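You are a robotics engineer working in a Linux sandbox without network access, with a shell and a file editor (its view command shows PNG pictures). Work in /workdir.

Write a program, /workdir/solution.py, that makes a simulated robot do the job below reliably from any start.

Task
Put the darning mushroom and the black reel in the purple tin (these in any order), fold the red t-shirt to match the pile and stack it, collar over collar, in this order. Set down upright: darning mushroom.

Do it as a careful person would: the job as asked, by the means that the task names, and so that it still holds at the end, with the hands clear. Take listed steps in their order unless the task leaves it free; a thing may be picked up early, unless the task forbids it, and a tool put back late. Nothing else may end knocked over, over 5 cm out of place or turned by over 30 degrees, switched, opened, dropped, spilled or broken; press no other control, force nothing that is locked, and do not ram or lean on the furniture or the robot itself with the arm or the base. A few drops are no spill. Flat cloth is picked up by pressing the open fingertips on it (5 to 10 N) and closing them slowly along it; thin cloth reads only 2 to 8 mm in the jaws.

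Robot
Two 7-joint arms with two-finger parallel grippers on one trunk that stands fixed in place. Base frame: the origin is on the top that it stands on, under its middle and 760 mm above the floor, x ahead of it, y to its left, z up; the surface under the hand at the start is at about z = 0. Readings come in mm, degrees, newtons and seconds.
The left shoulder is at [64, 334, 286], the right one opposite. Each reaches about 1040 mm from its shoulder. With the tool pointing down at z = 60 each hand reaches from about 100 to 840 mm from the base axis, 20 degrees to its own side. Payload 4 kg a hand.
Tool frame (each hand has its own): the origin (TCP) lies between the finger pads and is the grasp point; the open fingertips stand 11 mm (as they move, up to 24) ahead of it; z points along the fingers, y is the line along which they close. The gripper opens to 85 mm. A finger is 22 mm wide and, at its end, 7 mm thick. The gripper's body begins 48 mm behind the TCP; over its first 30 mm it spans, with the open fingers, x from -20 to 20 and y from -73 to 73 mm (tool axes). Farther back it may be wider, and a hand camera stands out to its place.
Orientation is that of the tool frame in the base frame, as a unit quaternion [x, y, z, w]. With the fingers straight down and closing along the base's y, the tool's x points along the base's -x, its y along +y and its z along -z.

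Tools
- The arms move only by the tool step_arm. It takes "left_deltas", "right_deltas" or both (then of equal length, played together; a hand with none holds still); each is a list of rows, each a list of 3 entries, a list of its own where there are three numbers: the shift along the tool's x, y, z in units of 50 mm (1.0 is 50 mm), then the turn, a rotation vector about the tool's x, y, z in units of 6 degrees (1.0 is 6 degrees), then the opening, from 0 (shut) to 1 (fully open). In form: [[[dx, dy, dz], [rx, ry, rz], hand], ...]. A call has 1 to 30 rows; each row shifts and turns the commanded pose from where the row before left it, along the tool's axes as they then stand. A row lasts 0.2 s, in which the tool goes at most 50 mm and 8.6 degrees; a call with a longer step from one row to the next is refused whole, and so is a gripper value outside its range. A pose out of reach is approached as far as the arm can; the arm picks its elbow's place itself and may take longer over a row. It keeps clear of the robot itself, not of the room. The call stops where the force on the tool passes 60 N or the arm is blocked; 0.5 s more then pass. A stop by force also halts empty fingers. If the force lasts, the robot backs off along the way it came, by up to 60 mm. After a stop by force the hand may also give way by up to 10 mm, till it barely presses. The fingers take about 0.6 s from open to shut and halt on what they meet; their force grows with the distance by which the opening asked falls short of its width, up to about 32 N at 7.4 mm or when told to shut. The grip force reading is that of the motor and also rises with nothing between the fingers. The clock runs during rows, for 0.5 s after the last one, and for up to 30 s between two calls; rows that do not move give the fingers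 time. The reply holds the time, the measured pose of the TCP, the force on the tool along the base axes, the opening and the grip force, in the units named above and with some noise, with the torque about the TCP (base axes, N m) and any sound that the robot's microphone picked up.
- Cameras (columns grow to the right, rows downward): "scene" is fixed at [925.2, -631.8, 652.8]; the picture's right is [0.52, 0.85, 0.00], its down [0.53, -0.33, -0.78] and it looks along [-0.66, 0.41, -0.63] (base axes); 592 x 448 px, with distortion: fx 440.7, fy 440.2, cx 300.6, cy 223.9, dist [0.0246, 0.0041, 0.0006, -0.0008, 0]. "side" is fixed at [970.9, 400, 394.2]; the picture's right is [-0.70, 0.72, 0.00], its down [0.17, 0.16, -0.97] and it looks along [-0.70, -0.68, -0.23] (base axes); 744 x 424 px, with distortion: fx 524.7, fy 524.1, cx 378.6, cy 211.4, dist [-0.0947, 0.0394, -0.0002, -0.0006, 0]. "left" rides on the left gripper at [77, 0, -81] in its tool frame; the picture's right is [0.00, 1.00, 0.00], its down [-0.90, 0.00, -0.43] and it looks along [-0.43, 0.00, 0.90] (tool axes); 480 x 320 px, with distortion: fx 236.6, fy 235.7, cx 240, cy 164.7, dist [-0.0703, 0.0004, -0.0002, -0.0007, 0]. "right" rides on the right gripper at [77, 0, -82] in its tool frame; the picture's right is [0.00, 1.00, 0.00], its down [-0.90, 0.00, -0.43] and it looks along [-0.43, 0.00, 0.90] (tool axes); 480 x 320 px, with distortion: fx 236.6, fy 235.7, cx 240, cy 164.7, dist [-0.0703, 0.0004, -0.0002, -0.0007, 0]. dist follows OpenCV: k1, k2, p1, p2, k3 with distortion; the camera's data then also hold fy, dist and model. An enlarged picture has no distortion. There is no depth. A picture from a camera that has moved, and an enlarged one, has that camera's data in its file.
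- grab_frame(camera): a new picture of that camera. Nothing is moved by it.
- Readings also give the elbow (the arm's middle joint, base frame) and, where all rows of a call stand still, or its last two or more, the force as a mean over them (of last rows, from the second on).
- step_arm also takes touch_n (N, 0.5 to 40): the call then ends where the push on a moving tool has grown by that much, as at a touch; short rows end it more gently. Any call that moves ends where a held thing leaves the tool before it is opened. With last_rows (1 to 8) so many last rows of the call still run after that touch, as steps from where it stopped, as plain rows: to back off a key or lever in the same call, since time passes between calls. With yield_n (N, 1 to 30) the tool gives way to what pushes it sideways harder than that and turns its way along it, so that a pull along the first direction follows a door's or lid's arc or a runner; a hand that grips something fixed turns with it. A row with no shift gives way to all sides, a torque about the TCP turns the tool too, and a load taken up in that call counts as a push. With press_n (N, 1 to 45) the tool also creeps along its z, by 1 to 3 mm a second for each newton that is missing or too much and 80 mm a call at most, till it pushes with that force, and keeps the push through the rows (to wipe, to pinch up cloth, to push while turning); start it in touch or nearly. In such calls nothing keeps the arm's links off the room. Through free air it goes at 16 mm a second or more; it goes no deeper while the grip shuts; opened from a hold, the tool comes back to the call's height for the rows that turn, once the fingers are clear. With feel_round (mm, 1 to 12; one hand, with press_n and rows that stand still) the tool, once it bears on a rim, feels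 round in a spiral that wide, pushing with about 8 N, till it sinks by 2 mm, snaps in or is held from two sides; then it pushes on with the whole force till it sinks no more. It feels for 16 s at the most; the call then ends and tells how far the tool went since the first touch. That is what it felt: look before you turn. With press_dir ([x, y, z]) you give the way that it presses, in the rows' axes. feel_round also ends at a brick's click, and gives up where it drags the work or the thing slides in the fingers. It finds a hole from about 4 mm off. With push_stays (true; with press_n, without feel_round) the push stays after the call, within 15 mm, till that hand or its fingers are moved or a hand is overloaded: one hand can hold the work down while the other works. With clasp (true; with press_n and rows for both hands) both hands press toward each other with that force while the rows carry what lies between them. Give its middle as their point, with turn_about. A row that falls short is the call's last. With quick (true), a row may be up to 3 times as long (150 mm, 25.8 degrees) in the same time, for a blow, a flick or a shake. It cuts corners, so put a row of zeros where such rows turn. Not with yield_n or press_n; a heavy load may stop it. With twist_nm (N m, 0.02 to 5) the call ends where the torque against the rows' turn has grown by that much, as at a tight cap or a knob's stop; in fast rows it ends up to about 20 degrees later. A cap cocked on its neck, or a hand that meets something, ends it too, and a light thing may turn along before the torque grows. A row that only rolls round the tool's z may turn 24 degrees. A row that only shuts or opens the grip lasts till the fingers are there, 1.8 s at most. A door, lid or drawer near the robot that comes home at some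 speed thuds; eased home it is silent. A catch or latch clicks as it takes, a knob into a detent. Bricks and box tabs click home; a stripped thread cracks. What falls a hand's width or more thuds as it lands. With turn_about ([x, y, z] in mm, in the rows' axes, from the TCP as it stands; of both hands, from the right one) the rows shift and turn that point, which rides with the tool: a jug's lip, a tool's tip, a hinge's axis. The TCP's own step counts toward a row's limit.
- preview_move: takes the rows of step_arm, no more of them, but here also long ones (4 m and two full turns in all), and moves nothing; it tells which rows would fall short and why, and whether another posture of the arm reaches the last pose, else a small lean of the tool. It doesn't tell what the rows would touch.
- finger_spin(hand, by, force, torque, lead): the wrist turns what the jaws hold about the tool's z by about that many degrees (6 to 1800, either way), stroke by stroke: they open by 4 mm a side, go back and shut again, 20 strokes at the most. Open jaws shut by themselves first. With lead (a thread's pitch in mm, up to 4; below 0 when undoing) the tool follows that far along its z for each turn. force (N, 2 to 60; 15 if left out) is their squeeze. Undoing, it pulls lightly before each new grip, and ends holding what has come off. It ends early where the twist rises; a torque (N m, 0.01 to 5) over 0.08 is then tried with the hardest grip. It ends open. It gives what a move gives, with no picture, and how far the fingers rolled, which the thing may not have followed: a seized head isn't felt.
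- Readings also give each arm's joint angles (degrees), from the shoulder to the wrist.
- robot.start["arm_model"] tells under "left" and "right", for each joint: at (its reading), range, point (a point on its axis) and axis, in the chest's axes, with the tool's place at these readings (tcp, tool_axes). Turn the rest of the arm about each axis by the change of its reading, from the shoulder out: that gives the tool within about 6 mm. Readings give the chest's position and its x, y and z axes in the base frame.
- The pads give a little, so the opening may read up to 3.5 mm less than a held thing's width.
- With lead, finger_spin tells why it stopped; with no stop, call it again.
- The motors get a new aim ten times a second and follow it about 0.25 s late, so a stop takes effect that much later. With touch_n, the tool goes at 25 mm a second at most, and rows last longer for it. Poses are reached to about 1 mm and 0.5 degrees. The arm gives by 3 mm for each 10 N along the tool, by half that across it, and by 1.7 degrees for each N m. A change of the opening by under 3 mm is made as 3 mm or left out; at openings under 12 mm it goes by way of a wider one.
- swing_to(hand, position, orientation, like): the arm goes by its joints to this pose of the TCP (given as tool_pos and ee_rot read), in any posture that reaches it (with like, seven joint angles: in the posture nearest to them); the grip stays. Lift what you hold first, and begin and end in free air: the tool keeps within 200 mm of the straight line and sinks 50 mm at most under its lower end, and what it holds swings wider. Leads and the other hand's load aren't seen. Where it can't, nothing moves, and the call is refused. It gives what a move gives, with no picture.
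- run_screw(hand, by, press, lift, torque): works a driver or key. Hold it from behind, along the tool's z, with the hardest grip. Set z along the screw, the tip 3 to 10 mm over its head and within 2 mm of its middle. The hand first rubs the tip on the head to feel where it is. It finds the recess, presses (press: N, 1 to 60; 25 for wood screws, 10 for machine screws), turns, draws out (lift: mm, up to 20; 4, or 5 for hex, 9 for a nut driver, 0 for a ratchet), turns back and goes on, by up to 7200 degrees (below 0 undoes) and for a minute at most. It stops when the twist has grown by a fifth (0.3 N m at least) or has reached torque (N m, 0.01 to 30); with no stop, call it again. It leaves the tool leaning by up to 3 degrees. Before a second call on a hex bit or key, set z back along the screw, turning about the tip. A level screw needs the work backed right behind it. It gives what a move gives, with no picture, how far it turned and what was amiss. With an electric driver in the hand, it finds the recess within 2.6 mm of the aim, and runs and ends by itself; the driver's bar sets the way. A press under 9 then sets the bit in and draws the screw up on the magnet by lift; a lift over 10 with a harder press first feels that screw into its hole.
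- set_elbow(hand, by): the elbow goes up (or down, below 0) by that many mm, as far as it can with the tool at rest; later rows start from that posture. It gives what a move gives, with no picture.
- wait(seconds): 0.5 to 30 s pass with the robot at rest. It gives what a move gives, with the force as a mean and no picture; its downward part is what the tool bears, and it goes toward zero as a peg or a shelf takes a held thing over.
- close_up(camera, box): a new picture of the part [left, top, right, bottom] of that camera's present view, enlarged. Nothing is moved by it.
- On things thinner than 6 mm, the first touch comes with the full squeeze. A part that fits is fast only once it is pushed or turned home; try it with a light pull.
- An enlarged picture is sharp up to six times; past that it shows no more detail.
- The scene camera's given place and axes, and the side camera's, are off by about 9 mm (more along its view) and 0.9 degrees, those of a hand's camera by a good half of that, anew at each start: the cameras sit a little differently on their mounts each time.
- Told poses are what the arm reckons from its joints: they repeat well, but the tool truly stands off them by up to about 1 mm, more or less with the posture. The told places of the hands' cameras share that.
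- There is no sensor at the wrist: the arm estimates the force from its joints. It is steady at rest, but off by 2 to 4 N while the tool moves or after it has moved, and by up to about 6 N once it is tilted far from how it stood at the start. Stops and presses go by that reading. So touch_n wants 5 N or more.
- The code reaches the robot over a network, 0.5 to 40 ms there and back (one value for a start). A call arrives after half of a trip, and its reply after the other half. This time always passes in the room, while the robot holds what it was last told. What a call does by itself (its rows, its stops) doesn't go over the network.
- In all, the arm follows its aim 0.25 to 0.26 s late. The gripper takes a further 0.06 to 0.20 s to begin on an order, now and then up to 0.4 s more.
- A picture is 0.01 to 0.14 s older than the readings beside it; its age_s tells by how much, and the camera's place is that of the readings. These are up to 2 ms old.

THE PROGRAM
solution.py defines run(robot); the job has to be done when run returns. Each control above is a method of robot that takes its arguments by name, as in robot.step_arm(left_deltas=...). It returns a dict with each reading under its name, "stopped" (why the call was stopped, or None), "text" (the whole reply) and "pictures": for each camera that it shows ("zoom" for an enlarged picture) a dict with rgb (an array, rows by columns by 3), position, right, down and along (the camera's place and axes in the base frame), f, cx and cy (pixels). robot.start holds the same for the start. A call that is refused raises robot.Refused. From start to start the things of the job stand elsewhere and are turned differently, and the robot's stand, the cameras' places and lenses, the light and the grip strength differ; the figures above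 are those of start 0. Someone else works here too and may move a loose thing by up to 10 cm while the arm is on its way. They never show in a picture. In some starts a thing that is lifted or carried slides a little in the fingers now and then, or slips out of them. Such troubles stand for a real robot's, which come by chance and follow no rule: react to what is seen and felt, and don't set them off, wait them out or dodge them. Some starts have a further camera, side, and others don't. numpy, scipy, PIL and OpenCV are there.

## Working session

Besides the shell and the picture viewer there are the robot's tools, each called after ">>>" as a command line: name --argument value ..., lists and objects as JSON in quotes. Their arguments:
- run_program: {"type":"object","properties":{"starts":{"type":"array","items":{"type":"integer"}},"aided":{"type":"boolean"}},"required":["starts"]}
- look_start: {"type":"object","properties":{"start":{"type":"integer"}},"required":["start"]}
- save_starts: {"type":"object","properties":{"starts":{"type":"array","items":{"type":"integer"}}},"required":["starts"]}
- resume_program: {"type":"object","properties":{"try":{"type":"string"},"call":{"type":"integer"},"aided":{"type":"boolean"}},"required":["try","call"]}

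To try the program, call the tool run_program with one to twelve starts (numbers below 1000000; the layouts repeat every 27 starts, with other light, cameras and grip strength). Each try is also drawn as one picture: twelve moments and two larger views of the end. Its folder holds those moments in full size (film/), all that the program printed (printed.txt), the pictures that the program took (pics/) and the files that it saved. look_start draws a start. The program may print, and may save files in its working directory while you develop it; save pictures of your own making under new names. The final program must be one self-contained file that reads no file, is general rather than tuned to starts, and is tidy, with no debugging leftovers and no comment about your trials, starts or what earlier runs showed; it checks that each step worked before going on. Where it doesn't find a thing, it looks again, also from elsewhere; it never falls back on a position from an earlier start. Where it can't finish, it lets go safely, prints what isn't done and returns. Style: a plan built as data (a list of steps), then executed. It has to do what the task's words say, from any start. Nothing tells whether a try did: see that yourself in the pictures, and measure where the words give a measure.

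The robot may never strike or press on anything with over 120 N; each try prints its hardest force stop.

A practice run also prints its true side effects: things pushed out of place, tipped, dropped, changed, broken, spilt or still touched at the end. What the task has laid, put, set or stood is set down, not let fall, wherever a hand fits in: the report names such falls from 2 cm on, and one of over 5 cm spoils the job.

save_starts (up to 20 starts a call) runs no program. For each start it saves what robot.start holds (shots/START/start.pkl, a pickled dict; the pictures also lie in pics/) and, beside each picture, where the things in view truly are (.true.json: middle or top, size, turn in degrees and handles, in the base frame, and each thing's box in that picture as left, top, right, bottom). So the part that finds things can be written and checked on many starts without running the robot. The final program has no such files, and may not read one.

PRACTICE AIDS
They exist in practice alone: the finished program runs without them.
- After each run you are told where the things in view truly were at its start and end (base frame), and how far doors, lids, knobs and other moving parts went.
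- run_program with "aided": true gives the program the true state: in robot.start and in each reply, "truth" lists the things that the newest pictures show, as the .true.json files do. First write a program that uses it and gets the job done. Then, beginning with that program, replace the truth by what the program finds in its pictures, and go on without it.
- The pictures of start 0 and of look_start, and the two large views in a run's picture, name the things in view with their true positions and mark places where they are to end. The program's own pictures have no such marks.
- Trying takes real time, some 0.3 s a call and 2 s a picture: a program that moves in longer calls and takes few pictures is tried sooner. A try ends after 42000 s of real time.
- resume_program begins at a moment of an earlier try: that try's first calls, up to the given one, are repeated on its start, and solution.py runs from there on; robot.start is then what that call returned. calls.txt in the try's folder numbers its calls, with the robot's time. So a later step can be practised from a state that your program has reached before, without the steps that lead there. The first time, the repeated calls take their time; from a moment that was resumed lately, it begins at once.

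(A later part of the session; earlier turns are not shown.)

```bash
cd /workdir; cat src/f_tin.py src/g_cloth.py
```

```text
# ---------------------------------------------------------------- the tin

BOARD_TOP, TIN_FLOOR, TIN_RIM, TIN_SIZE = 9.0, 13.0, 45.0, np.array([150.0, 100.0])


MATCH, SLOT, HOVER = 0.58, 31.0, 47.0
MUSHROOM_PROFILE = ((0, 26), (6, 27), (15, 10), (64, 11))
REEL_RINGS = ((0, 2, 4, 5, 6.5, 9.5, 11.5, 12.5), (-0.7, -0.55, 0.9, 0.6, -0.3, -0.3, 0.8, 0.85))


def find_mushroom(view, near, radius, base):
    """Its place, by the outline that it has in this view when it stands, and the match from 0 to 1."""
    sheet, patch, place = Sheet(near, radius + 70, 1.5), Sheet((0, 0), 120, 1.5), near
    rgb, seen = view.from_above(sheet, base)
    evidence = opened(is_pale_wood(rgb) & seen, 3).astype(np.float32)
    for reach in (radius, 15):
        eye = view.position - np.r_[place, base]
        rims = [(ring(np.zeros(2), r, 16) * eye[2] - eye[:2] * h) / (eye[2] - h) for h, r in MUSHROOM_PROFILE]
        solid = np.any([patch.fill(convex_hull(np.r_[a, b])) for a, b in zip(rims, rims[1:])], 0)
        around = between(patch.distance(solid), 4, 15)
        score = cv2.filter2D(evidence, -1, (solid / solid.sum() - 2 * around / around.sum()).astype(np.float32))
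        score[norm(sheet.points - place) > reach] = -1
        place = sheet.points[score > score.max() - 0.02].mean(0)
    return place, score.max()


def find_reel(view, near, radius, base):
    """Its place, by the light and dark rings on its top, and the match from 0 to 1."""
    sheet, radii = Sheet(near, radius + 15, 0.75), norm(Sheet((0, 0), 12.75, 0.75).points)
    rgb, seen = view.from_above(sheet, base + 40)
    light, (warm, yellow, _) = np.log(rgb.sum(-1) + 9), tints(rgb)
    weights = (radii < 12.5) / np.maximum(radii, 2)
    weights /= weights.sum()
    rings = np.interp(radii, *REEL_RINGS)
    rings -= (weights * rings).sum()

    def mean(image, factor=1.0):
        return cv2.filter2D(image.astype(np.float32), -1, (weights * factor).astype(np.float32))

    score = mean(light, rings) / np.sqrt((mean(light ** 2) - mean(light) ** 2 + 0.01) * (weights * rings ** 2).sum())
    score[(norm(sheet.points - near) > radius) | (mean(seen) < 0.6) | (mean(np.hypot(warm, yellow)) > 0.35)] = 0
    return sheet.points.reshape(-1, 2)[score.argmax()], score.max()


@dataclass(frozen=True)
class Thing:
    """A round thing that stands upright; its profile lists (height, radius) from the foot up."""
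    name: str
    find: object
    profile: tuple
    grip_height: float
    grip_width: float

    def obstacles(self, place, base):
        return [(place, radius, base + height) for height, radius in self.profile[1:]]


MUSHROOM = Thing("darning mushroom", find_mushroom, MUSHROOM_PROFILE, 50, 21)
REEL = Thing("black reel", find_reel, ((0, 13), (40, 13)), 33, 25)


class Tin:
    """Puts things into the purple tin."""

    def __init__(self, eyes):
        self.eyes, self.arms, self.planner = eyes, eyes.arms, eyes.planner
        self.frame = Frame(eyes.search(is_purple, TIN_RIM, TIN_SIZE.prod()), np.array([1.0, 0.0]))
        self.places = {}

    def level(self, place):
        return TIN_FLOOR if (np.abs(self.frame.local(place)) < TIN_SIZE / 2 - 8).all() else BOARD_TOP

    def track(self, view):
        """Fits the tin's rim to a view that may show only a part of it; tells whether it shows enough."""
        sheet = Sheet(self.frame.origin, 220, 2.0)
        rgb, seen = view.from_above(sheet, TIN_RIM)
        purple = is_purple(rgb) & seen
        if sheet.area(purple) < 0.09 * TIN_SIZE.prod():
            return False
        outside = seen & ~ndimage.binary_fill_holes(purple) & ~is_pale_wood(rgb)
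        evidence, patch, fits = (purple - 0.5 * outside).astype(np.float32), Sheet((0, 0), 120, 2.0), []
        eye = view.position - np.r_[self.frame.origin, BOARD_TOP]
        for angle in heading(self.frame.axis) + np.arange(-90, 90, 3):
            rim = corners_of(Frame(np.zeros(2), toward(angle)), *TIN_SIZE)
            foot = 0.96 * rim + (eye[:2] - rim) * (TIN_RIM - BOARD_TOP) / eye[2]
            solid = patch.fill(convex_hull(np.r_[rim, foot]))
            score = cv2.filter2D(evidence, -1, solid.astype(np.float32))
            score -= 3 * norm(sheet.points - self.frame.origin).clip(0, 60)
            fits.append((score.max(), Frame(sheet.points[score > score.max() - 3].mean(0), toward(angle))))
        self.frame = max(fits, key=lambda fit: fit[0])[1]
        return True

    def locate(self, thing, view, near, radius):
        """Notes the thing's place if this view shows it standing; tells whether it does."""
        place, match = thing.find(view, near, radius, self.level(near))
        if match > MATCH:
            self.places[thing] = thing.find(view, place, 15, self.level(place))[0]
        return match > MATCH

    def look_closely(self, thing, hand, view, others=()):
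        """Enlarges the likeliest part of a view, and then the other parts, till one shows the thing."""
        spots = [thing.find(view, self.frame.origin, 290, BOARD_TOP)[0], *others]
        return any(self.locate(thing, self.eyes.close_up(hand, view, at_level(ring(spot, 100), BOARD_TOP)), spot, 150)
                   for spot in spots)

    def look_for(self, thing):
        """Finds the tin and a thing in or around it, from above and then from other sides."""
        for shift in np.r_[np.zeros((1, 2)), ring(np.zeros(2), 150, 4)]:
            centre = (self.places.get(thing, self.frame.origin) + self.frame.origin) / 2 + shift
            hand, view = self.eyes.overlook(at_level(ring(centre, 180), BOARD_TOP), (420, 480))
            if not self.track(view):
                self.frame = Frame(self.eyes.search(is_purple, TIN_RIM, TIN_SIZE.prod()), self.frame.axis)
            elif self.look_closely(thing, hand, view, ring(self.frame.origin, 140, 5)):
                self.look_closely(REEL if thing == MUSHROOM else MUSHROOM, hand, view)
                return
        raise Trouble(f"the {thing.name} is not to be seen standing")

    def target(self, thing):
        """Its half of the tin, or the half that the other thing leaves free."""
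        inside = [place for other, place in self.places.items() if other != thing and self.level(place) == TIN_FLOOR]
        halves = [self.frame.at(way * SLOT) for way in (1, -1)]
        if inside:
            return max(halves, key=lambda half: norm(half - inside[0]))
        return min(halves, key=lambda half: self.planner.reach_of_either(half))

    def grasp_options(self, hand, thing, place, base, yaw, leans):
        """Costs of holding the thing there with the hand leaning about its closing line, and the aim."""
        tilts = leans[:, None] * toward(yaw)
        axes = tool_axes(yaw, tilts)
        centre = np.r_[place, base + thing.grip_height]
        aim = Aim(centre + FINGERTIP * axes[..., 2], yaw, thing.grip_width + 28, tilts=tilts)
        half = aim.gap / 2
        fingers = centre + np.array([(x, side * y, z) for x in (-13, 13) for side in (1, -1) for y, z in (
            (half + 7, 22), (half + 12, 0), (half + 24, -20), (66, -45), (73, -70))]) @ axes.transpose(0, 2, 1)
        rim = corners_of(self.frame, *TIN_SIZE)
        obstacles = [(a + share * (b - a), 4, TIN_RIM) for a, b in zip(rim, np.roll(rim, 1, 0))
                     for share in np.arange(0, 1, 0.1)]
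        for other, spot in self.places.items():
            obstacles += other.obstacles(spot, self.level(spot)) if other != thing else []
        room = np.min([np.hypot((norm(fingers[..., :2] - spot) - radius).clip(0), (fingers[..., 2] - top).clip(0))
                       for spot, radius, top in obstacles], (0, 2))
        raised = replace(aim, point=aim.point + [0, 0, 70])
        return (np.maximum(self.planner.options(hand, aim)[2], self.planner.options(hand, raised)[2])
                + over(14 - room, 6)), aim

    def plan(self, thing, hands):
        """The hand and its poses for taking the thing and for setting it down, with the same lean."""
        leans, best = np.arange(-48.0, 49, 6), None
        place, target = self.places[thing], self.target(thing)
        for hand in hands:
            yaws = self.planner.bearing(hand, place) + np.arange(-150, 151, 15)
            picks = [self.grasp_options(hand, thing, place, self.level(place), yaw, leans) for yaw in yaws]
            puts = [self.grasp_options(hand, thing, target, TIN_FLOOR, yaw, leans) for yaw in yaws]
            for (pick_cost, pick), (put_cost, put) in itertools.product(picks, puts):
                cost = (pick_cost + put_cost + abs(put.yaw - pick.yaw) / 120
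                        + abs(pick.yaw - self.arms.pose[hand][YAW]) / 300)
                if best is None or cost.min() < best[0]:
                    best = cost.min(), hand, *(aim.pose(aim.tilts, cost.argmin()) for aim in (pick, put))
        if best[0] > 4 * FEASIBLE:
            raise Trouble(f"no hand can get at the {thing.name}")
        return best[1:]

    def approach(self, thing):
        """Hovers just over the thing until a last look finds it under the fingers."""
        for _ in range(3):
            planned = self.places[thing]
            hand, pick, put = self.plan(thing, HANDS)
            self.arms.travel({hand: moved(pick, up=HOVER)}, later=[{hand: pick}, {hand: put}])
            if not self.locate(thing, self.eyes.view(hand), planned, 70):
                break
            if norm(self.places[thing] - planned) < 18:
                return hand, moved(pick, self.places[thing] - planned), put
        raise Trouble(f"the {thing.name} is not where it was seen")

    def check_hold(self, hand, thing):
        if abs(self.arms.gap(hand) - thing.grip_width) > 8:
            raise Trouble(f"the {thing.name} is not in the fingers")

    def is_stowed(self, thing):
        return thing in self.places and self.level(self.places[thing]) == TIN_FLOOR

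    def pick_up(self, thing, hand, pick):
        arms = self.arms
        arms.move({hand: moved(pick, up=HOVER)}, {hand: moved(pick, up=12)}, {hand: pick}, step=25)
        if abs(arms.gap(hand) - pick[GAP]) > 3 or norm(arms.force(hand)) > 15:
            arms.shift([hand], up=HOVER + 20)
            raise Trouble(f"a finger has met the {thing.name}")
        arms.shift([hand], gap=thing.grip_width + 6)
        arms.shift([hand], gap=0)
        self.check_hold(hand, thing)

    def set_down(self, thing, hand, put):
        """Carries the held thing low over the rim and stands it on the floor of the tin, wherever that now is."""
        arms, target, clear = self.arms, self.target(thing), TIN_RIM + 14 - TIN_FLOOR
        arms.move({hand: moved(arms.pose[hand], up=clear + 4)}, {hand: moved(put, up=clear)}, step=22)
        self.check_hold(hand, thing)
        if not self.track(self.eyes.view(hand)):
            arms.carry([{hand: moved(put, up=clear + 130)}])
            if not self.track(self.eyes.view(hand)):
                raise Trouble("the tin is out of sight")
        put = moved(put, self.target(thing) - target)
        arms.move({hand: moved(put, up=clear)}, {hand: moved(put, up=12)}, step=15)
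        arms.move({hand: moved(put, up=-14)}, step=3, touch_n=5)
        arms.shift([hand], gap=thing.grip_width + 14, rows=3)
        arms.shift([hand], up=90, step=25)

    def stow(self, thing):
        self.look_for(thing)
        if not self.is_stowed(thing):
            hand, pick, put = self.approach(thing)
            self.pick_up(thing, hand, pick)
            self.set_down(thing, hand, moved(put, gap=0))
            if not self.locate(thing, self.eyes.view(hand), self.target(thing), 40):
                self.look_for(thing)
        if not self.is_stowed(thing):
            raise Trouble(f"the {thing.name} is not seen standing in the tin")


# ---------------------------------------------------------------- handling cloth

PINCH_GAP, INSET, LAYER, FOLD_HOLD = 40.0, 24.0, 1.7, 64.0
LEANS = np.arange(-54.0, 55, 6)


@dataclass
class Hold:
    """A pinch at an edge: the inner finger comes down on the spot and the outer one sweeps the edge up to it."""
    spot: np.ndarray
    inward: np.ndarray
    layers: int = 2
    ground: float = 0.0
    leeway: float = 40.0

    def variants(self):
        """The hold itself and turned about its spot, each with a cost."""
        return [(1.5 * abs(way), replace(self, inward=toward(heading(self.inward) + way * self.leeway)))
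                for way in (0, 1, -1)]

    def aim(self, yaw):
        extra = LAYER * (self.layers - 2)
        side = left_of(self.inward)
        tilts = LEANS[:, None] * side + np.degrees(np.arcsin(extra / PINCH_GAP)) * self.inward
        lean = np.radians(LEANS)
        height = (self.ground + 0.5 + extra / 2 + 10 * np.abs(np.sin(lean))
                  - (FINGERTIP - finger_length(PINCH_GAP)) * np.cos(lean))
        place = self.spot - PINCH_GAP / 2 * self.inward + (10 * np.cos(lean) * (5 * lean).clip(-1, 1))[:, None] * side
        return Aim(np.c_[place, height], yaw, PINCH_GAP, tilts=tilts)

    def shut(self, pose):
        """The pose in which the jaws have closed on the inner finger."""
        return moved(pose, (PINCH_GAP / 2 - 2) * self.inward, 2.5 + LAYER * (self.layers - 2) / 2, 0)


def hold_at(tip, inset=INSET):
    return Hold(tip.point + inset * tip.inward, tip.inward)


def landing_aim(point, yaw):
    """An aim for letting go, with no finger lower than the point and little lean along the closing line."""
    ahead, sideways = (grid.ravel()[:, None] for grid in np.meshgrid(LEANS, np.arange(-24.0, 25, 8)))
    rise = 10 * np.abs(np.sin(np.radians(ahead))) + 15 * np.abs(np.sin(np.radians(sideways)))
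    return Aim(point + rise * [0, 0, 1], yaw, tilts=ahead * toward(yaw) + sideways * toward(yaw + 90),
               extra=(sideways[:, 0] / 16) ** 2)


@dataclass
class Move:
    """Pinch, carry along a course of ({hand: point}, turn), and let go with a stroke that flattens the edge."""
    holds: dict
    course: list
    stroke: np.ndarray
    outcome: np.ndarray
    span: float = 0.0
    cost: float = 0.0
    yaws: dict = None
    pinches: dict = None
    path: list = None


def laying_course(holds, span, frame, side, depth, level=0.0):
    """Lifts the cloth till it hangs, and lowers it while moving, so that it trails along the frame's axis."""
    spots = {hand: hold.spot for hand, hold in holds.items()}
    across = {hand: side * span / 2 * (1 if hand == "left" else -1) for hand in holds}
    if len(holds) == 2:
        turn = wrap(heading(side * left_of(frame.axis)) - heading(spots["left"] - spots["right"]))
    else:
        turn = wrap(heading(frame.axis) - heading(*(hold.inward for hold in holds.values())))
    course = [({hand: np.r_[frame.at(along, across[hand]), level + height] for hand in holds}, turn)
              for along, height in ((depth + 35, depth + 20), (depth / 2 + 10, depth / 2), (50, 48), (0, 10))]
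    middle, top = np.mean(list(spots.values()), 0), frame.at(depth + 35)
    lift = Frame(middle + 0.3 * (top - middle), toward(heading(side * left_of(frame.axis)) - 0.7 * turn))
    height = depth + level + 20 if level else 0.75 * depth
    return [({hand: np.r_[lift.at(side * across[hand]), height] for hand in holds}, 0.3 * turn)] + course


def folding_course(holds, landings, rest):
    """Arcs over which the held edges turn over to their landing places and come to rest at that height."""
    course = []
    for angle in np.radians([35, 70, 110, 145, 180]):
        share = (1 - np.cos(angle)) / 2
        course.append(({hand: np.r_[hold.spot + share * (landings[hand] - hold.spot),
                                    4 + share * (rest - 4) + (6 + 0.35 * norm(landings[hand] - hold.spot)) * np.sin(angle)]
                        for hand, hold in holds.items()}, 0.0))
    return course


def end_holds(frame, edges, layers):
    """Holds for both hands on the lower edge of the folded shirt, which they meet this far along its frame."""
    return {hand: Hold(frame.at(edge + INSET, side * FOLD_HOLD), frame.axis, layers, leeway=20)
            for hand, edge, side in zip(HANDS, edges, (1, -1))}


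def hem_move(frame, edges, crease):
    """Turns the hem over toward the collar."""
    holds = end_holds(frame, edges, 4)
    landings = {hand: frame.at(2 * crease - edge - INSET - 14, side * FOLD_HOLD)
                for hand, edge, side in zip(HANDS, edges, (1, -1))}
    return Move(holds, folding_course(holds, landings, 26), 28 * frame.axis, None)


def stack_move(frame, edges, top, desk):
    """Lifts the folded shirt by its crease and lays it on the pile, collar end first, which turns it face up."""
    holds, length, pile = end_holds(frame, edges, 8), top - np.mean(edges), desk.pile
    line = Frame(pile.at(length / 2 - INSET), -pile.axis)
    course = laying_course(holds, 2 * FOLD_HOLD, line, -1, length - INSET, PILE_TOP + 10)
    return Move(holds, course, 28 * pile.axis, corners_of(pile, *desk.pile_size))


class ClothHands:
    """Plans and makes moves with cloth in one hand or both."""

    def __init__(self, eyes):
        self.eyes, self.arms, self.planner = eyes, eyes.arms, eyes.planner
        self.thicknesses = []

    def grips(self, hand, hold):
        """The best few ways for a hand to take this hold, with its camera on either side: cost, hold and yaw."""
        grips, bearing = [], self.planner.bearing(hand, hold.spot)
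        for side in (90, -90):
            options = []
            for cost, variant in hold.variants():
                yaw = bearing + wrap(heading(variant.inward) + side - bearing)
                options.append((cost + self.planner.fit({hand: variant.aim(yaw)})[1], cost, variant, yaw))
            grips += sorted(options, key=lambda option: option[0])[:2]
        grips.sort(key=lambda grip: grip[0])
        return [grip[1:] for grip in grips if grip[0] < grips[0][0] + 4 * FEASIBLE]

    def stage(self, points, yaws, stroke=None):
        """Poses for one stage of a course, with the hands turned to these yaws as far as they can, and the cost."""
        aims, twist = {}, 0.0
        for hand, point in points.items():
            bearing = self.planner.bearing(hand, point)
            yaw = np.clip(yaws[hand], bearing - 130, bearing + 130)
            twist += ((yaw - yaws[hand]) / 25) ** 2 * (len(points) - 0.97)
            aims[hand] = Aim(point, yaw)
            if stroke is not None:
                before, after = (landing_aim(point + share * np.r_[stroke, 30], yaw) for share in (0, 1))
                costs = [self.planner.options(hand, aim)[2] for aim in (before, after)]
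                aims[hand] = replace(before, extra=before.extra + (costs[1] - costs[0]).clip(0))
        poses, cost = self.planner.fit(aims)
        return poses, cost + twist

    def trace(self, move, bound=np.inf):
        """Poses along a move's course and their worst cost; gives up once that passes the bound."""
        path, worst = [], 0.0
        for points, turn in reversed(move.course):
            if worst < bound:
                yaws = {hand: yaw + turn for hand, yaw in move.yaws.items()}
                poses, cost = self.stage(points, yaws, None if path else move.stroke)
                path, worst = [poses] + path, max(worst, cost)
        return path, worst

    def plan(self, move, bound):
        """The move with the cheapest hand poses filled in, or None if it costs more than the bound."""
        best = None
        for grips in itertools.product(*(self.grips(hand, hold) for hand, hold in move.holds.items())):
            costs, holds, yaws = (dict(zip(move.holds, values)) for values in zip(*grips))
            pinches, cost = self.planner.fit({hand: hold.aim(yaws[hand]) for hand, hold in holds.items()})
            cost += move.cost + sum(costs.values())
            path, worst = self.trace(replace(move, yaws=yaws), bound - cost)
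            if cost + worst < bound:
                bound = cost + worst
                best = replace(move, holds=holds, cost=bound, yaws=yaws, pinches=pinches, path=path)
        return best

    def choose(self, moves, limit=3 * FEASIBLE):
        """The cheapest of these moves, or None if all of them cost more than the limit."""
        best = None
        for move in sorted(moves, key=lambda move: move.cost):
            best = self.plan(move, best.cost if best else limit) or best
        return best

    def correction(self, hand, hold, cloth):
        """How far the edge lies from where it was seen before, by a close look from the hovering hand."""
        sheet = Sheet(hold.spot, 100, 1.0)
        rgb, seen = self.eyes.view(hand).from_above(sheet, hold.ground + 2 * hold.layers)
        red = opened(is_red(rgb), 1)
        nearest = ndimage.distance_transform_edt(~seen, return_distances=False, return_indices=True)
        distance = sheet.distance(red[tuple(nearest)])
        edge = cloth.outline[norm(cloth.outline - (hold.spot - INSET * hold.inward)) < 38]
        shifts = np.array(list(itertools.product(np.arange(-24.0, 25), repeat=2)))
        misfit = np.abs(sheet.read(distance, edge + shifts[:, None])).clip(0, 10).mean(1) if len(edge) else 0
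        shift = shifts[(misfit + 0.06 * norm(shifts)).argmin()]
        if sheet.read(distance, hold.spot + shift) > -3 or np.min(misfit) > 6:
            raise Trouble("the cloth is not where it was seen")
        return shift

    def check_holds(self, hands):
        if any(self.arms.gap(hand) < 0.9 for hand in hands):
            raise Trouble("the cloth is not in the fingers")

    def pinch(self, move, cloth):
        arms = self.arms
        arms.travel({hand: moved(pose, up=70) for hand, pose in move.pinches.items()}, [move.pinches] + move.path)
        shifts = {hand: self.correction(hand, hold, cloth) for hand, hold in move.holds.items()}
        arms.move(*({hand: moved(pose, shifts[hand], up) for hand, pose in move.pinches.items()}
                    for up in (35, 14, 5, 0)))
        relief = {hand: 0.3 * max(0.0, arms.force(hand)[2] - 14) for hand in move.holds}
        arms.move({hand: moved(hold.shut(arms.pose[hand]), up=relief[hand]) for hand, hold in move.holds.items()},
                  rows=5)
        self.check_holds(move.holds)
        self.thicknesses = [arms.gap(hand) for hand in move.holds]

    def stretch(self, span):
        """Raises the two holds and draws them apart to this span, or till the cloth is taut; gives the span."""
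        arms = self.arms
        arms.carry([self.planner.fit({hand: Aim(pose[:3] + [0, 0, 90], pose[YAW], liked=pose[TILT])
                                      for hand, pose in arms.pose.items()})[0]])
        line = arms.pose["left"][:2] - arms.pose["right"][:2]
        if span < norm(line) + 6:
            return norm(line)
        widening = unit(line) * (span - norm(line)) / 2
        slack = arms.move(self.planner.fit({
            hand: Aim(pose[:3] + np.r_[widening * way, 0], pose[YAW], liked=pose[TILT])
            for (hand, pose), way in zip(arms.pose.items(), (1, -1))})[0], step=5, touch_n=5)
        self.check_holds(HANDS)
        return norm(arms.pose["left"][:2] - arms.pose["right"][:2]) - (0 if slack else 10)

    def narrowed(self, move, span):
        """The path for a held line of another length, with the change shared as suits the arms best."""
        options = []
        for share in (0.5, 0.0, 1.0):
            course = []
            for points, turn in move.course:
                change = unit(points["right"] - points["left"]) * (move.span - span)
                course.append(({"left": points["left"] + share * change,
                                "right": points["right"] - (1 - share) * change}, turn))
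            path, cost = self.trace(replace(move, course=course))
            options.append((cost + abs(share - 0.5) * abs(move.span - span) / 20, path))
        return min(options, key=lambda option: option[0])[1]

    def perform(self, move, cloth):
        self.pinch(move, cloth)
        self.arms.carry(self.narrowed(move, self.stretch(move.span)) if move.span else move.path)
        self.check_holds(move.holds)
        self.let_go(move.holds, move.stroke)

    def let_go(self, hands, stroke):
        steps = ((0, 0, 18), (0, 0, 30), (0, 0, 30), (0, 0, 30), (0.3, 0, 30), (0.65, 1, 30), (1, 4, 30),
                 (1.1, 25, 30), (1.1, 70, 30))
        self.arms.move(*({hand: moved(self.arms.pose[hand], share * stroke, up, gap) for hand in hands}
                         for share, up, gap in steps))
```

```bash
cd /workdir; cat src/h_spread.py src/i_fold.py
```

```text
# ---------------------------------------------------------------- spreading the shirt

FURTHER_MOVE = 5.0
LINE_SHAPE = np.array([(-30, 0), (120, 55), (250, 70), (380, 70), (490, 30), (490, -30), (380, -70), (250, -70), (120, -55)])
LONG_SHAPE = np.array([(0, 250), (100, 240), (200, 210), (290, 150), (290, 0), (290, -150), (200, -210), (100, -240),
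                       (0, -250), (-15, -120), (-15, 0), (-15, 120)])
DEEP_SHAPE = np.array([(-10, 170), (120, 200), (250, 235), (350, 220), (440, 170), (440, 0), (440, -170), (350, -220),
                       (250, -235), (120, -200), (-10, -170), (-20, -60), (-20, 60)])
FLAT_SHAPE = np.r_[PATTERN, [(u, side * v) for side in (1, -1) for u, v in ((0, 50), (0, 105), (85, 155), (170, 155))]]


def spot_of(corner, face=1):
    """Where a corner is pinched, in the frame of a shirt that lies face down (1) or face up (-1)."""
    return (CORNERS[corner] + INSET * CORNER_INWARD[corner]) * [1, face]


class Relay:
    """Laying the shirt flat by two of its corners, with a given face down."""

    def __init__(self, pair, face):
        self.pair, self.face = pair, face
        left, right = (spot_of(corner, face) for corner in pair)
        middle, trailing = (left + right) / 2, left_of(unit(right - left))
        self.side = np.sign(trailing @ ([PATTERN_MIDDLE, 0] - middle))
        self.held = Frame(middle, self.side * trailing)
        self.span, self.shape = norm(left - right), self.held.local(FLAT_SHAPE)

    def result(self, frames):
        """The shirt's frames after it has been laid from these frames of the held line."""
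        origin, ahead = (frames.at(*self.held.local(np.array(point))) for point in ((0.0, 0.0), (1.0, 0.0)))
        return Frame(origin, ahead - origin)


class Placer:
    """Finds where on the desk the shirt can be laid so that the next moves are in reach."""

    def __init__(self, desk, hands):
        self.desk, self.hands, self.planner = desk, hands, hands.planner
        pairs = [(a, b) for a, b in itertools.permutations(CORNERS, 2) if a[0] == b[0] or a[1] == b[1]]
        self.relays = [Relay(pair, face) for pair in pairs for face in (1, -1)]
        axes = toward(np.arange(0.0, 360, 10))
        self.frames = Frame(np.repeat(desk.places, len(axes), 0), np.tile(axes, (len(desk.places), 1)))
        self.samples, self.rankings = self.sample_folds(), {}
        self.finishes = [(relay, self.rank_relay(relay, self.folding_cost)[0][0]) for relay in self.relays
                         if relay.face == 1 and "hem" in (relay.pair[0][0], relay.pair[1][0])]

    @staticmethod
    def spaced(frames, cost, count, distance, angle):
        """The cheapest frames, with their costs, that differ by that distance or that angle."""
        cost, chosen = cost.copy(), []
        while len(chosen) < count and cost.min() < np.inf:
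            best = Frame(frames.origin[cost.argmin()], frames.axis[cost.argmin()])
            chosen.append((cost.min(), best))
            cost[(norm(frames.origin - best.origin) < distance) & (frames.axis @ best.axis > toward(angle)[0])] = np.inf
        return chosen

    def rank(self, hands, span, side, shape, afterwards, overhang, count=4):
        """The best frames for the held line, with the cloth of this shape trailing along their axes."""
        frames, depth = self.frames, shape[:, 0].max()

        def reach(along, z):
            if len(hands) == 1:
                return self.planner.reach(hands[0], frames.at(along), z)
            return self.planner.reach_of_both(frames.at(along, side * span / 2), frames.at(along, -side * span / 2), z)

        cost = np.maximum(reach(0, 0), reach(depth + 35, depth + 20))
        keep = np.argsort(cost + self.desk.crowding(frames.at(depth * 0.9), 40))[:len(cost) // 5]
        frames, cost = Frame(frames.origin[keep], frames.axis[keep]), cost[keep]
        cost += np.max([self.desk.crowding(frames.at(u, v), overhang) for u, v in shape], 0)
        cost += 0.4 * np.max([self.desk.crowding(frames.at(u + 35, v), 200) for u, v in shape if u > depth / 2], 0)
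        return self.spaced(frames, cost + afterwards(frames), count, 70, 18)

    def side_cost(self, frames):
        """A cost for folding in the sides of a shirt that lies in these frames."""
        return np.max([self.planner.reach_of_either(frames.at(u, side * v)) + self.desk.crowding(frames.at(u, side * v), 5)
                       for side in (1, -1) for u, v in ((10, 150), (305, 235))], 0)

    def end_cost(self, frame):
        """The cost of folding up the hem of a shirt in this frame and of stacking it."""
        crease = NECK[0] - self.desk.pile_size[0]
        moves = (self.hands.choose([move]) for move in (
            hem_move(frame, (0, 0), crease), stack_move(frame, (crease, crease), NECK[0], self.desk)))
        return max(move.cost if move else 3 * FEASIBLE for move in moves)

    def sample_folds(self):
        frames = self.frames
        ends = [self.planner.reach_of_both(frames.at(u, FOLD_HOLD), frames.at(u, -FOLD_HOLD)) for u in (20, 325)]
        turn = np.abs(wrap(heading(frames.axis) - heading(self.desk.pile.axis)))
        rough = self.side_cost(frames) + np.max(ends, 0) + over(turn - 70, 22) + self.desk.crowding(frames.at(400), 30)
        return [(self.end_cost(frame), frame) for cost, frame in self.spaced(frames, rough, 70, 45, 15) if cost < 14]

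    def folding_cost(self, frames):
        """A cost for folding and stacking a shirt that lies face down in these frames, from the samples around."""
        weights = np.array([np.exp(-(norm(frames.origin - frame.origin) / 42) ** 2
                                   - (norm(frames.axis - frame.axis) / 0.26) ** 2) for _, frame in self.samples])
        costs = np.array([cost for cost, _ in self.samples])
        return self.side_cost(frames) + (costs @ weights + 0.05 * 5 * FEASIBLE) / (weights.sum(0) + 0.05)

    def rank_relay(self, relay, afterwards):
        return self.rank(HANDS, relay.span, relay.side, relay.shape, lambda frames: afterwards(relay.result(frames)), -5)

    def finishing_cost(self, frames, face):
        """A cost for getting from a flat shirt to one that can be folded, with at most one more move."""
        costs = [FURTHER_MOVE + cost + self.planner.reach_of_both(*(frames.at(*spot_of(c, face)) for c in relay.pair))
                 for relay, cost in self.finishes]
        return np.min(costs + [self.folding_cost(frames)] * (face == 1), 0)

    def relay_frames(self, relay):
        if relay not in self.rankings:
            unfinished = relay.pair[0][0] == relay.pair[1][0] == "cuff"
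            self.rankings[relay] = self.rank_relay(
                relay, lambda frames: self.finishing_cost(frames, relay.face) + 2 * FURTHER_MOVE * unfinished)
        return self.rankings[relay]

    def line_frames(self, hand):
        def afterwards(frames):
            ends = frames.at(0), frames.at(440)
            return np.minimum(self.planner.reach_of_both(*ends), self.planner.reach_of_both(*ends[::-1]))
        if hand not in self.rankings:
            self.rankings[hand] = self.rank([hand], 0, 1, LINE_SHAPE, afterwards, -40)
        return self.rankings[hand]

    def sheet_frames(self, span, side, shape):
        def afterwards(frames):
            far = shape[:, 0].max() - 30
            return 0.4 * self.planner.reach_of_both(frames.at(far, side * 150), frames.at(far, -side * 150))
        if (span, side) not in self.rankings:
            self.rankings[span, side] = self.rank(HANDS, span, side, shape, afterwards, -30)
        return self.rankings[span, side]


class Spreader:
    """Turns the heap into a flat shirt, face down, one looked-at move after the other."""

    def __init__(self, shirt):
        self.shirt, self.hands = shirt, shirt.hands
        self.placer = Placer(shirt.desk, shirt.hands)
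        self.last, self.blind_lays = None, 0

    @staticmethod
    def laying(holds, span, side, shape, ranking, extra=0.0):
        for cost, frame in ranking:
            yield Move(holds, laying_course(holds, span, frame, side, shape[:, 0].max()), -25 * frame.axis,
                       np.array([frame.at(u, v) for u, v in shape]), span, 0.7 * cost + extra)

    def usable(self, tip):
        return self.shirt.desk.overhang(tip.point) < 12

    def drags(self, cloth):
        """Hanging the shirt from one tip and drawing it out into a line."""
        for tip in filter(self.usable, cloth.tips()[:4] or [cloth.tip_at(cloth.ends()[0])]):
            for hand in HANDS:
                yield from self.laying({hand: hold_at(tip)}, 0, 1, LINE_SHAPE, self.placer.line_frames(hand)[:2],
                                       40 * (tip.share - 0.2) + 0.5)

    def stretches(self, tips, extra=0.0):
        """Stretching the shirt between two tips, whichever corners they may be."""
        span, shape = (460, LONG_SHAPE) if norm(tips[0].point - tips[1].point) > 345 else (290, DEEP_SHAPE)
        for order, side in itertools.product(itertools.permutations(tips), (1, -1)):
            holds = {hand: hold_at(tip, 22) for hand, tip in zip(HANDS, order)}
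            if all(map(self.usable, tips)) and self.hands.planner.reach_of_both(*(t.point for t in order)) < 14:
                yield from self.laying(holds, span, side, shape, self.placer.sheet_frames(span, side, shape)[:2], extra)

    def untanglings(self, cloth):
        """The two ends of a line; after a stretch, the tip that hung lowest and one of those that were held."""
        tips = cloth.tips()
        if self.last is None or len(tips) < 2 or self.blind_lays >= 3:
            return
        held = [pose[:2] for pose in self.last.path[-1].values()]
        near = [min(tips, key=lambda tip: norm(tip.point - spot) + 150 * tip.share) for spot in held]
        if len(held) == 1:
            far = max(tips, key=lambda tip: norm(tip.point - held[0]) - 200 * tip.share)
        else:
            line = Frame(held[0], unit(held[1] - held[0]))
            far = max(tips, key=lambda tip: abs(line.local(tip.point)[1]) - 500 * tip.share)
        for tip, thickness in zip(near, self.hands.thicknesses):
            if norm(tip.point - far.point) > (300 if len(held) == 1 else 170):
                yield from self.stretches((tip, far), 15 * tip.share + 0.8 * thickness - 7)

    def relayings(self, corners, face):
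        """Laying the shirt flat by two neighbouring corners that are in sight."""
        for relay in self.placer.relays:
            tips = [corners.get((name, side * face)) for name, side in relay.pair]
            if all(tips) and all(map(self.usable, tips)) and self.hands.planner.reach_of_both(
                    *(tip.point for tip in tips)) < 14:
                holds = {hand: hold_at(tip) for hand, tip in zip(HANDS, tips)}
                yield from self.laying(holds, relay.span + 12, relay.side, relay.shape, self.placer.relay_frames(relay))

    def spread(self):
        """Gives the frame of the flat shirt."""
        self.last = None
        for _ in range(16):
            cloth, move = self.shirt.look(), None
            frame, misfit = cloth.fit_pattern() if cloth.spread > 0.58 else (None, 1.0)
            if misfit < 0.63:
                face = self.shirt.face(frame)
                if face == 1 and cloth.lies_flat(frame) and max(
                        self.placer.side_cost(frame), self.placer.end_cost(frame)) < 2.5 * FEASIBLE:
                    return frame
                move = self.hands.choose(self.relayings(cloth.corners(frame), face), 6 * FEASIBLE)
            if move is None:
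                move = self.hands.choose(self.untanglings(cloth))
                self.blind_lays += 1
            if move is None:
                move, self.blind_lays = self.hands.choose(self.drags(cloth), 6 * FEASIBLE), 0
            if move is None:
                raise Trouble("the shirt lies out of reach")
            self.last = None
            self.shirt.handle(move, cloth)
            self.last = move
        raise Trouble("the shirt does not come to lie flat")


# ---------------------------------------------------------------- folding and stacking

class Shirt:
    """Spreads, folds and stacks the red t-shirt."""

    def __init__(self, eyes, desk):
        self.eyes, self.desk, self.hands = eyes, desk, ClothHands(eyes)
        self.spreader = Spreader(self)
        self.expected = ring(desk.shirt_place, 140)
        self.frame = self.hand = self.view = None

    def look(self, z=5.0):
        self.hand, self.view, sheet, mask = self.eyes.inspect(is_red, z, 0.2 * SHIRT_AREA, self.expected)
        cloth = Cloth(sheet, mask)
        self.expected = cloth.outline[::len(cloth.outline) // 14]
        return cloth

    def face(self, frame):
        """1 if the shirt lies face down, -1 if face up."""
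        collar = corners_of(Frame(frame.at(370), frame.axis), 150, 190)
        return -1 if shows_front(self.eyes.close_up(self.hand, self.view, at_level(collar, 5)), frame) else 1

    def handle(self, move, cloth):
        self.hands.perform(move, cloth)
        self.expected = self.expected if move.outcome is None else move.outcome

    def spread(self):
        self.frame = self.spreader.spread()

    def flap_holds(self, cloth, side):
        """Holds on what lies beyond the side crease: the hem's corner and the sleeve, or else the farthest bulge."""
        along, across = (self.frame.local(cloth.outline) * [1, side]).T
        beyond = across - self.desk.pile_size[1] / 2

        def hold(u):
            edge = across[np.abs(along - u) < 7].max()
            return Hold(self.frame.at(u, side * (edge - INSET + 2)), -side * left_of(self.frame.axis))

        if beyond.max() < 20:
            return []
        corner = (across - along).argmax()
        if beyond[corner] > 25 and beyond[along > 240].max() > 25:
            return [hold(along[corner] + 15), hold(along[np.where(along > 240, across, 0).argmax()])]
        return [hold(along[beyond > beyond.max() - 4].mean())]

    def flap_move(self, holds):
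        landings = {}
        for hand, hold in holds.items():
            along, across = self.frame.local(hold.spot)
            landings[hand] = self.frame.at(along, np.sign(across) * self.desk.pile_size[1] - across)
        inward = next(iter(holds.values())).inward
        return Move(holds, folding_course(holds, landings, 14), 32 * inward, None)

    def fold_side(self, side):
        for _ in range(3):
            cloth = self.look()
            holds = self.flap_holds(cloth, side)
            if not holds:
                return
            together = self.hands.choose([self.flap_move(dict(zip(HANDS, order))) for order in
                                          itertools.permutations(holds, 2)], FEASIBLE)
            for move in [together] if together else [
                    self.hands.choose([self.flap_move({hand: hold}) for hand in HANDS], 6 * FEASIBLE) for hold in holds]:
                if move is None:
                    raise Trouble("a side of the shirt lies out of reach")
                self.handle(move, cloth)

    def strip(self, cloth):
        """Centres the frame on the folded strip; gives where along it the hands meet its lower edge, and its top."""
        self.frame = Frame(self.frame.at(0, np.mean(np.percentile(self.frame.local(cloth.points)[:, 1], [1, 99]))),
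                           self.frame.axis)
        along, across = self.frame.local(cloth.points).T
        return [along[np.abs(across - side * FOLD_HOLD) < 10].min() for side in (1, -1)], along.max()

    def fold_hem(self):
        cloth = self.look(8)
        edges, top = self.strip(cloth)
        move = self.hands.choose([hem_move(self.frame, edges, top - self.desk.pile_size[0])], 6 * FEASIBLE)
        if move is None:
            raise Trouble("the hem lies out of reach")
        self.handle(move, cloth)

    def stack(self):
        self.desk.find_pile(corners_of(self.desk.pile, *self.desk.pile_size))
        cloth = self.look(12)
        edges, top = self.strip(cloth)
        move = self.hands.choose([stack_move(self.frame, edges, top, self.desk)], 6 * FEASIBLE)
        if move is None:
            raise Trouble("the folded shirt cannot be carried to the pile")
        self.handle(move, cloth)
        self.look(PILE_TOP + 15)


# ---------------------------------------------------------------- the job

class Job:
    """The robot's parts, and the steps of the plan."""

    def __init__(self, robot):
        self.arms = Arms(robot, Planner(robot.start))
        self.eyes = Eyes(robot, self.arms)
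        self.desk = self.tin = self.shirt = None

    def survey(self):
        self.desk = Desk(self.eyes)
        self.arms.planner.heights = self.desk.heights
        self.tin, self.shirt = Tin(self.eyes), Shirt(self.eyes, self.desk)

    def let_go(self):
        """Lowers whatever the hands may hold till they touch, opens them and raises them."""
        arms = self.arms
        holding = [hand for hand in HANDS if arms.pose[hand][GAP] == 0 and arms.gap(hand) > 0.9]
        with suppress(Trouble):
            if holding:
                arms.carry([{hand: moved(arms.pose[hand], up=min(0, 90 - arms.pose[hand][2])) for hand in holding}])
                arms.move({hand: moved(arms.pose[hand], up=min(0, 15 - arms.pose[hand][2])) for hand in holding},
                          step=5, touch_n=6)
        for hand in HANDS:
            with suppress(Trouble):
                if arms.pose[hand][GAP] < 40:
                    arms.shift([hand], gap=42)
                if arms.pose[hand][2] < 110:
                    arms.shift([hand], up=110 - arms.pose[hand][2])


@dataclass
class Step:
    """A part of the job; after trouble the plan goes on from the step that `back_to` names, or from this one."""
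    name: str
    action: object
    tries: int = 4
    back_to: str = None


PLAN = [
    Step("survey the desk", lambda job: job.survey()),
    Step("put the darning mushroom in the tin", lambda job: job.tin.stow(MUSHROOM)),
    Step("put the black reel in the tin", lambda job: job.tin.stow(REEL)),
    Step("spread the shirt face down", lambda job: job.shirt.spread(), 6),
    Step("fold in its left side", lambda job: job.shirt.fold_side(1)),
    Step("fold in its right side", lambda job: job.shirt.fold_side(-1)),
    Step("fold up its hem", lambda job: job.shirt.fold_hem(), 2),
    Step("stack it on the pile", lambda job: job.shirt.stack(), 2),
]


def run(robot):
    job, index, failures, undone = Job(robot), 0, {}, []
    names = [step.name for step in PLAN]
    while index < len(PLAN):
        step = PLAN[index]
        try:
            step.action(job)
            index += 1
        except (Trouble, robot.Refused) as trouble:
            print(f"{step.name}: {trouble}")
            job.let_go()
            failures[index] = failures.get(index, 0) + 1
            if failures[index] < step.tries:
                index = names.index(step.back_to or step.name)
            elif "tin" in step.name:
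                undone.append(step.name)
                index += 1
            else:
                undone += names[index:]
                break
    print("not done: " + "; ".join(undone) if undone else "all steps are done")
```

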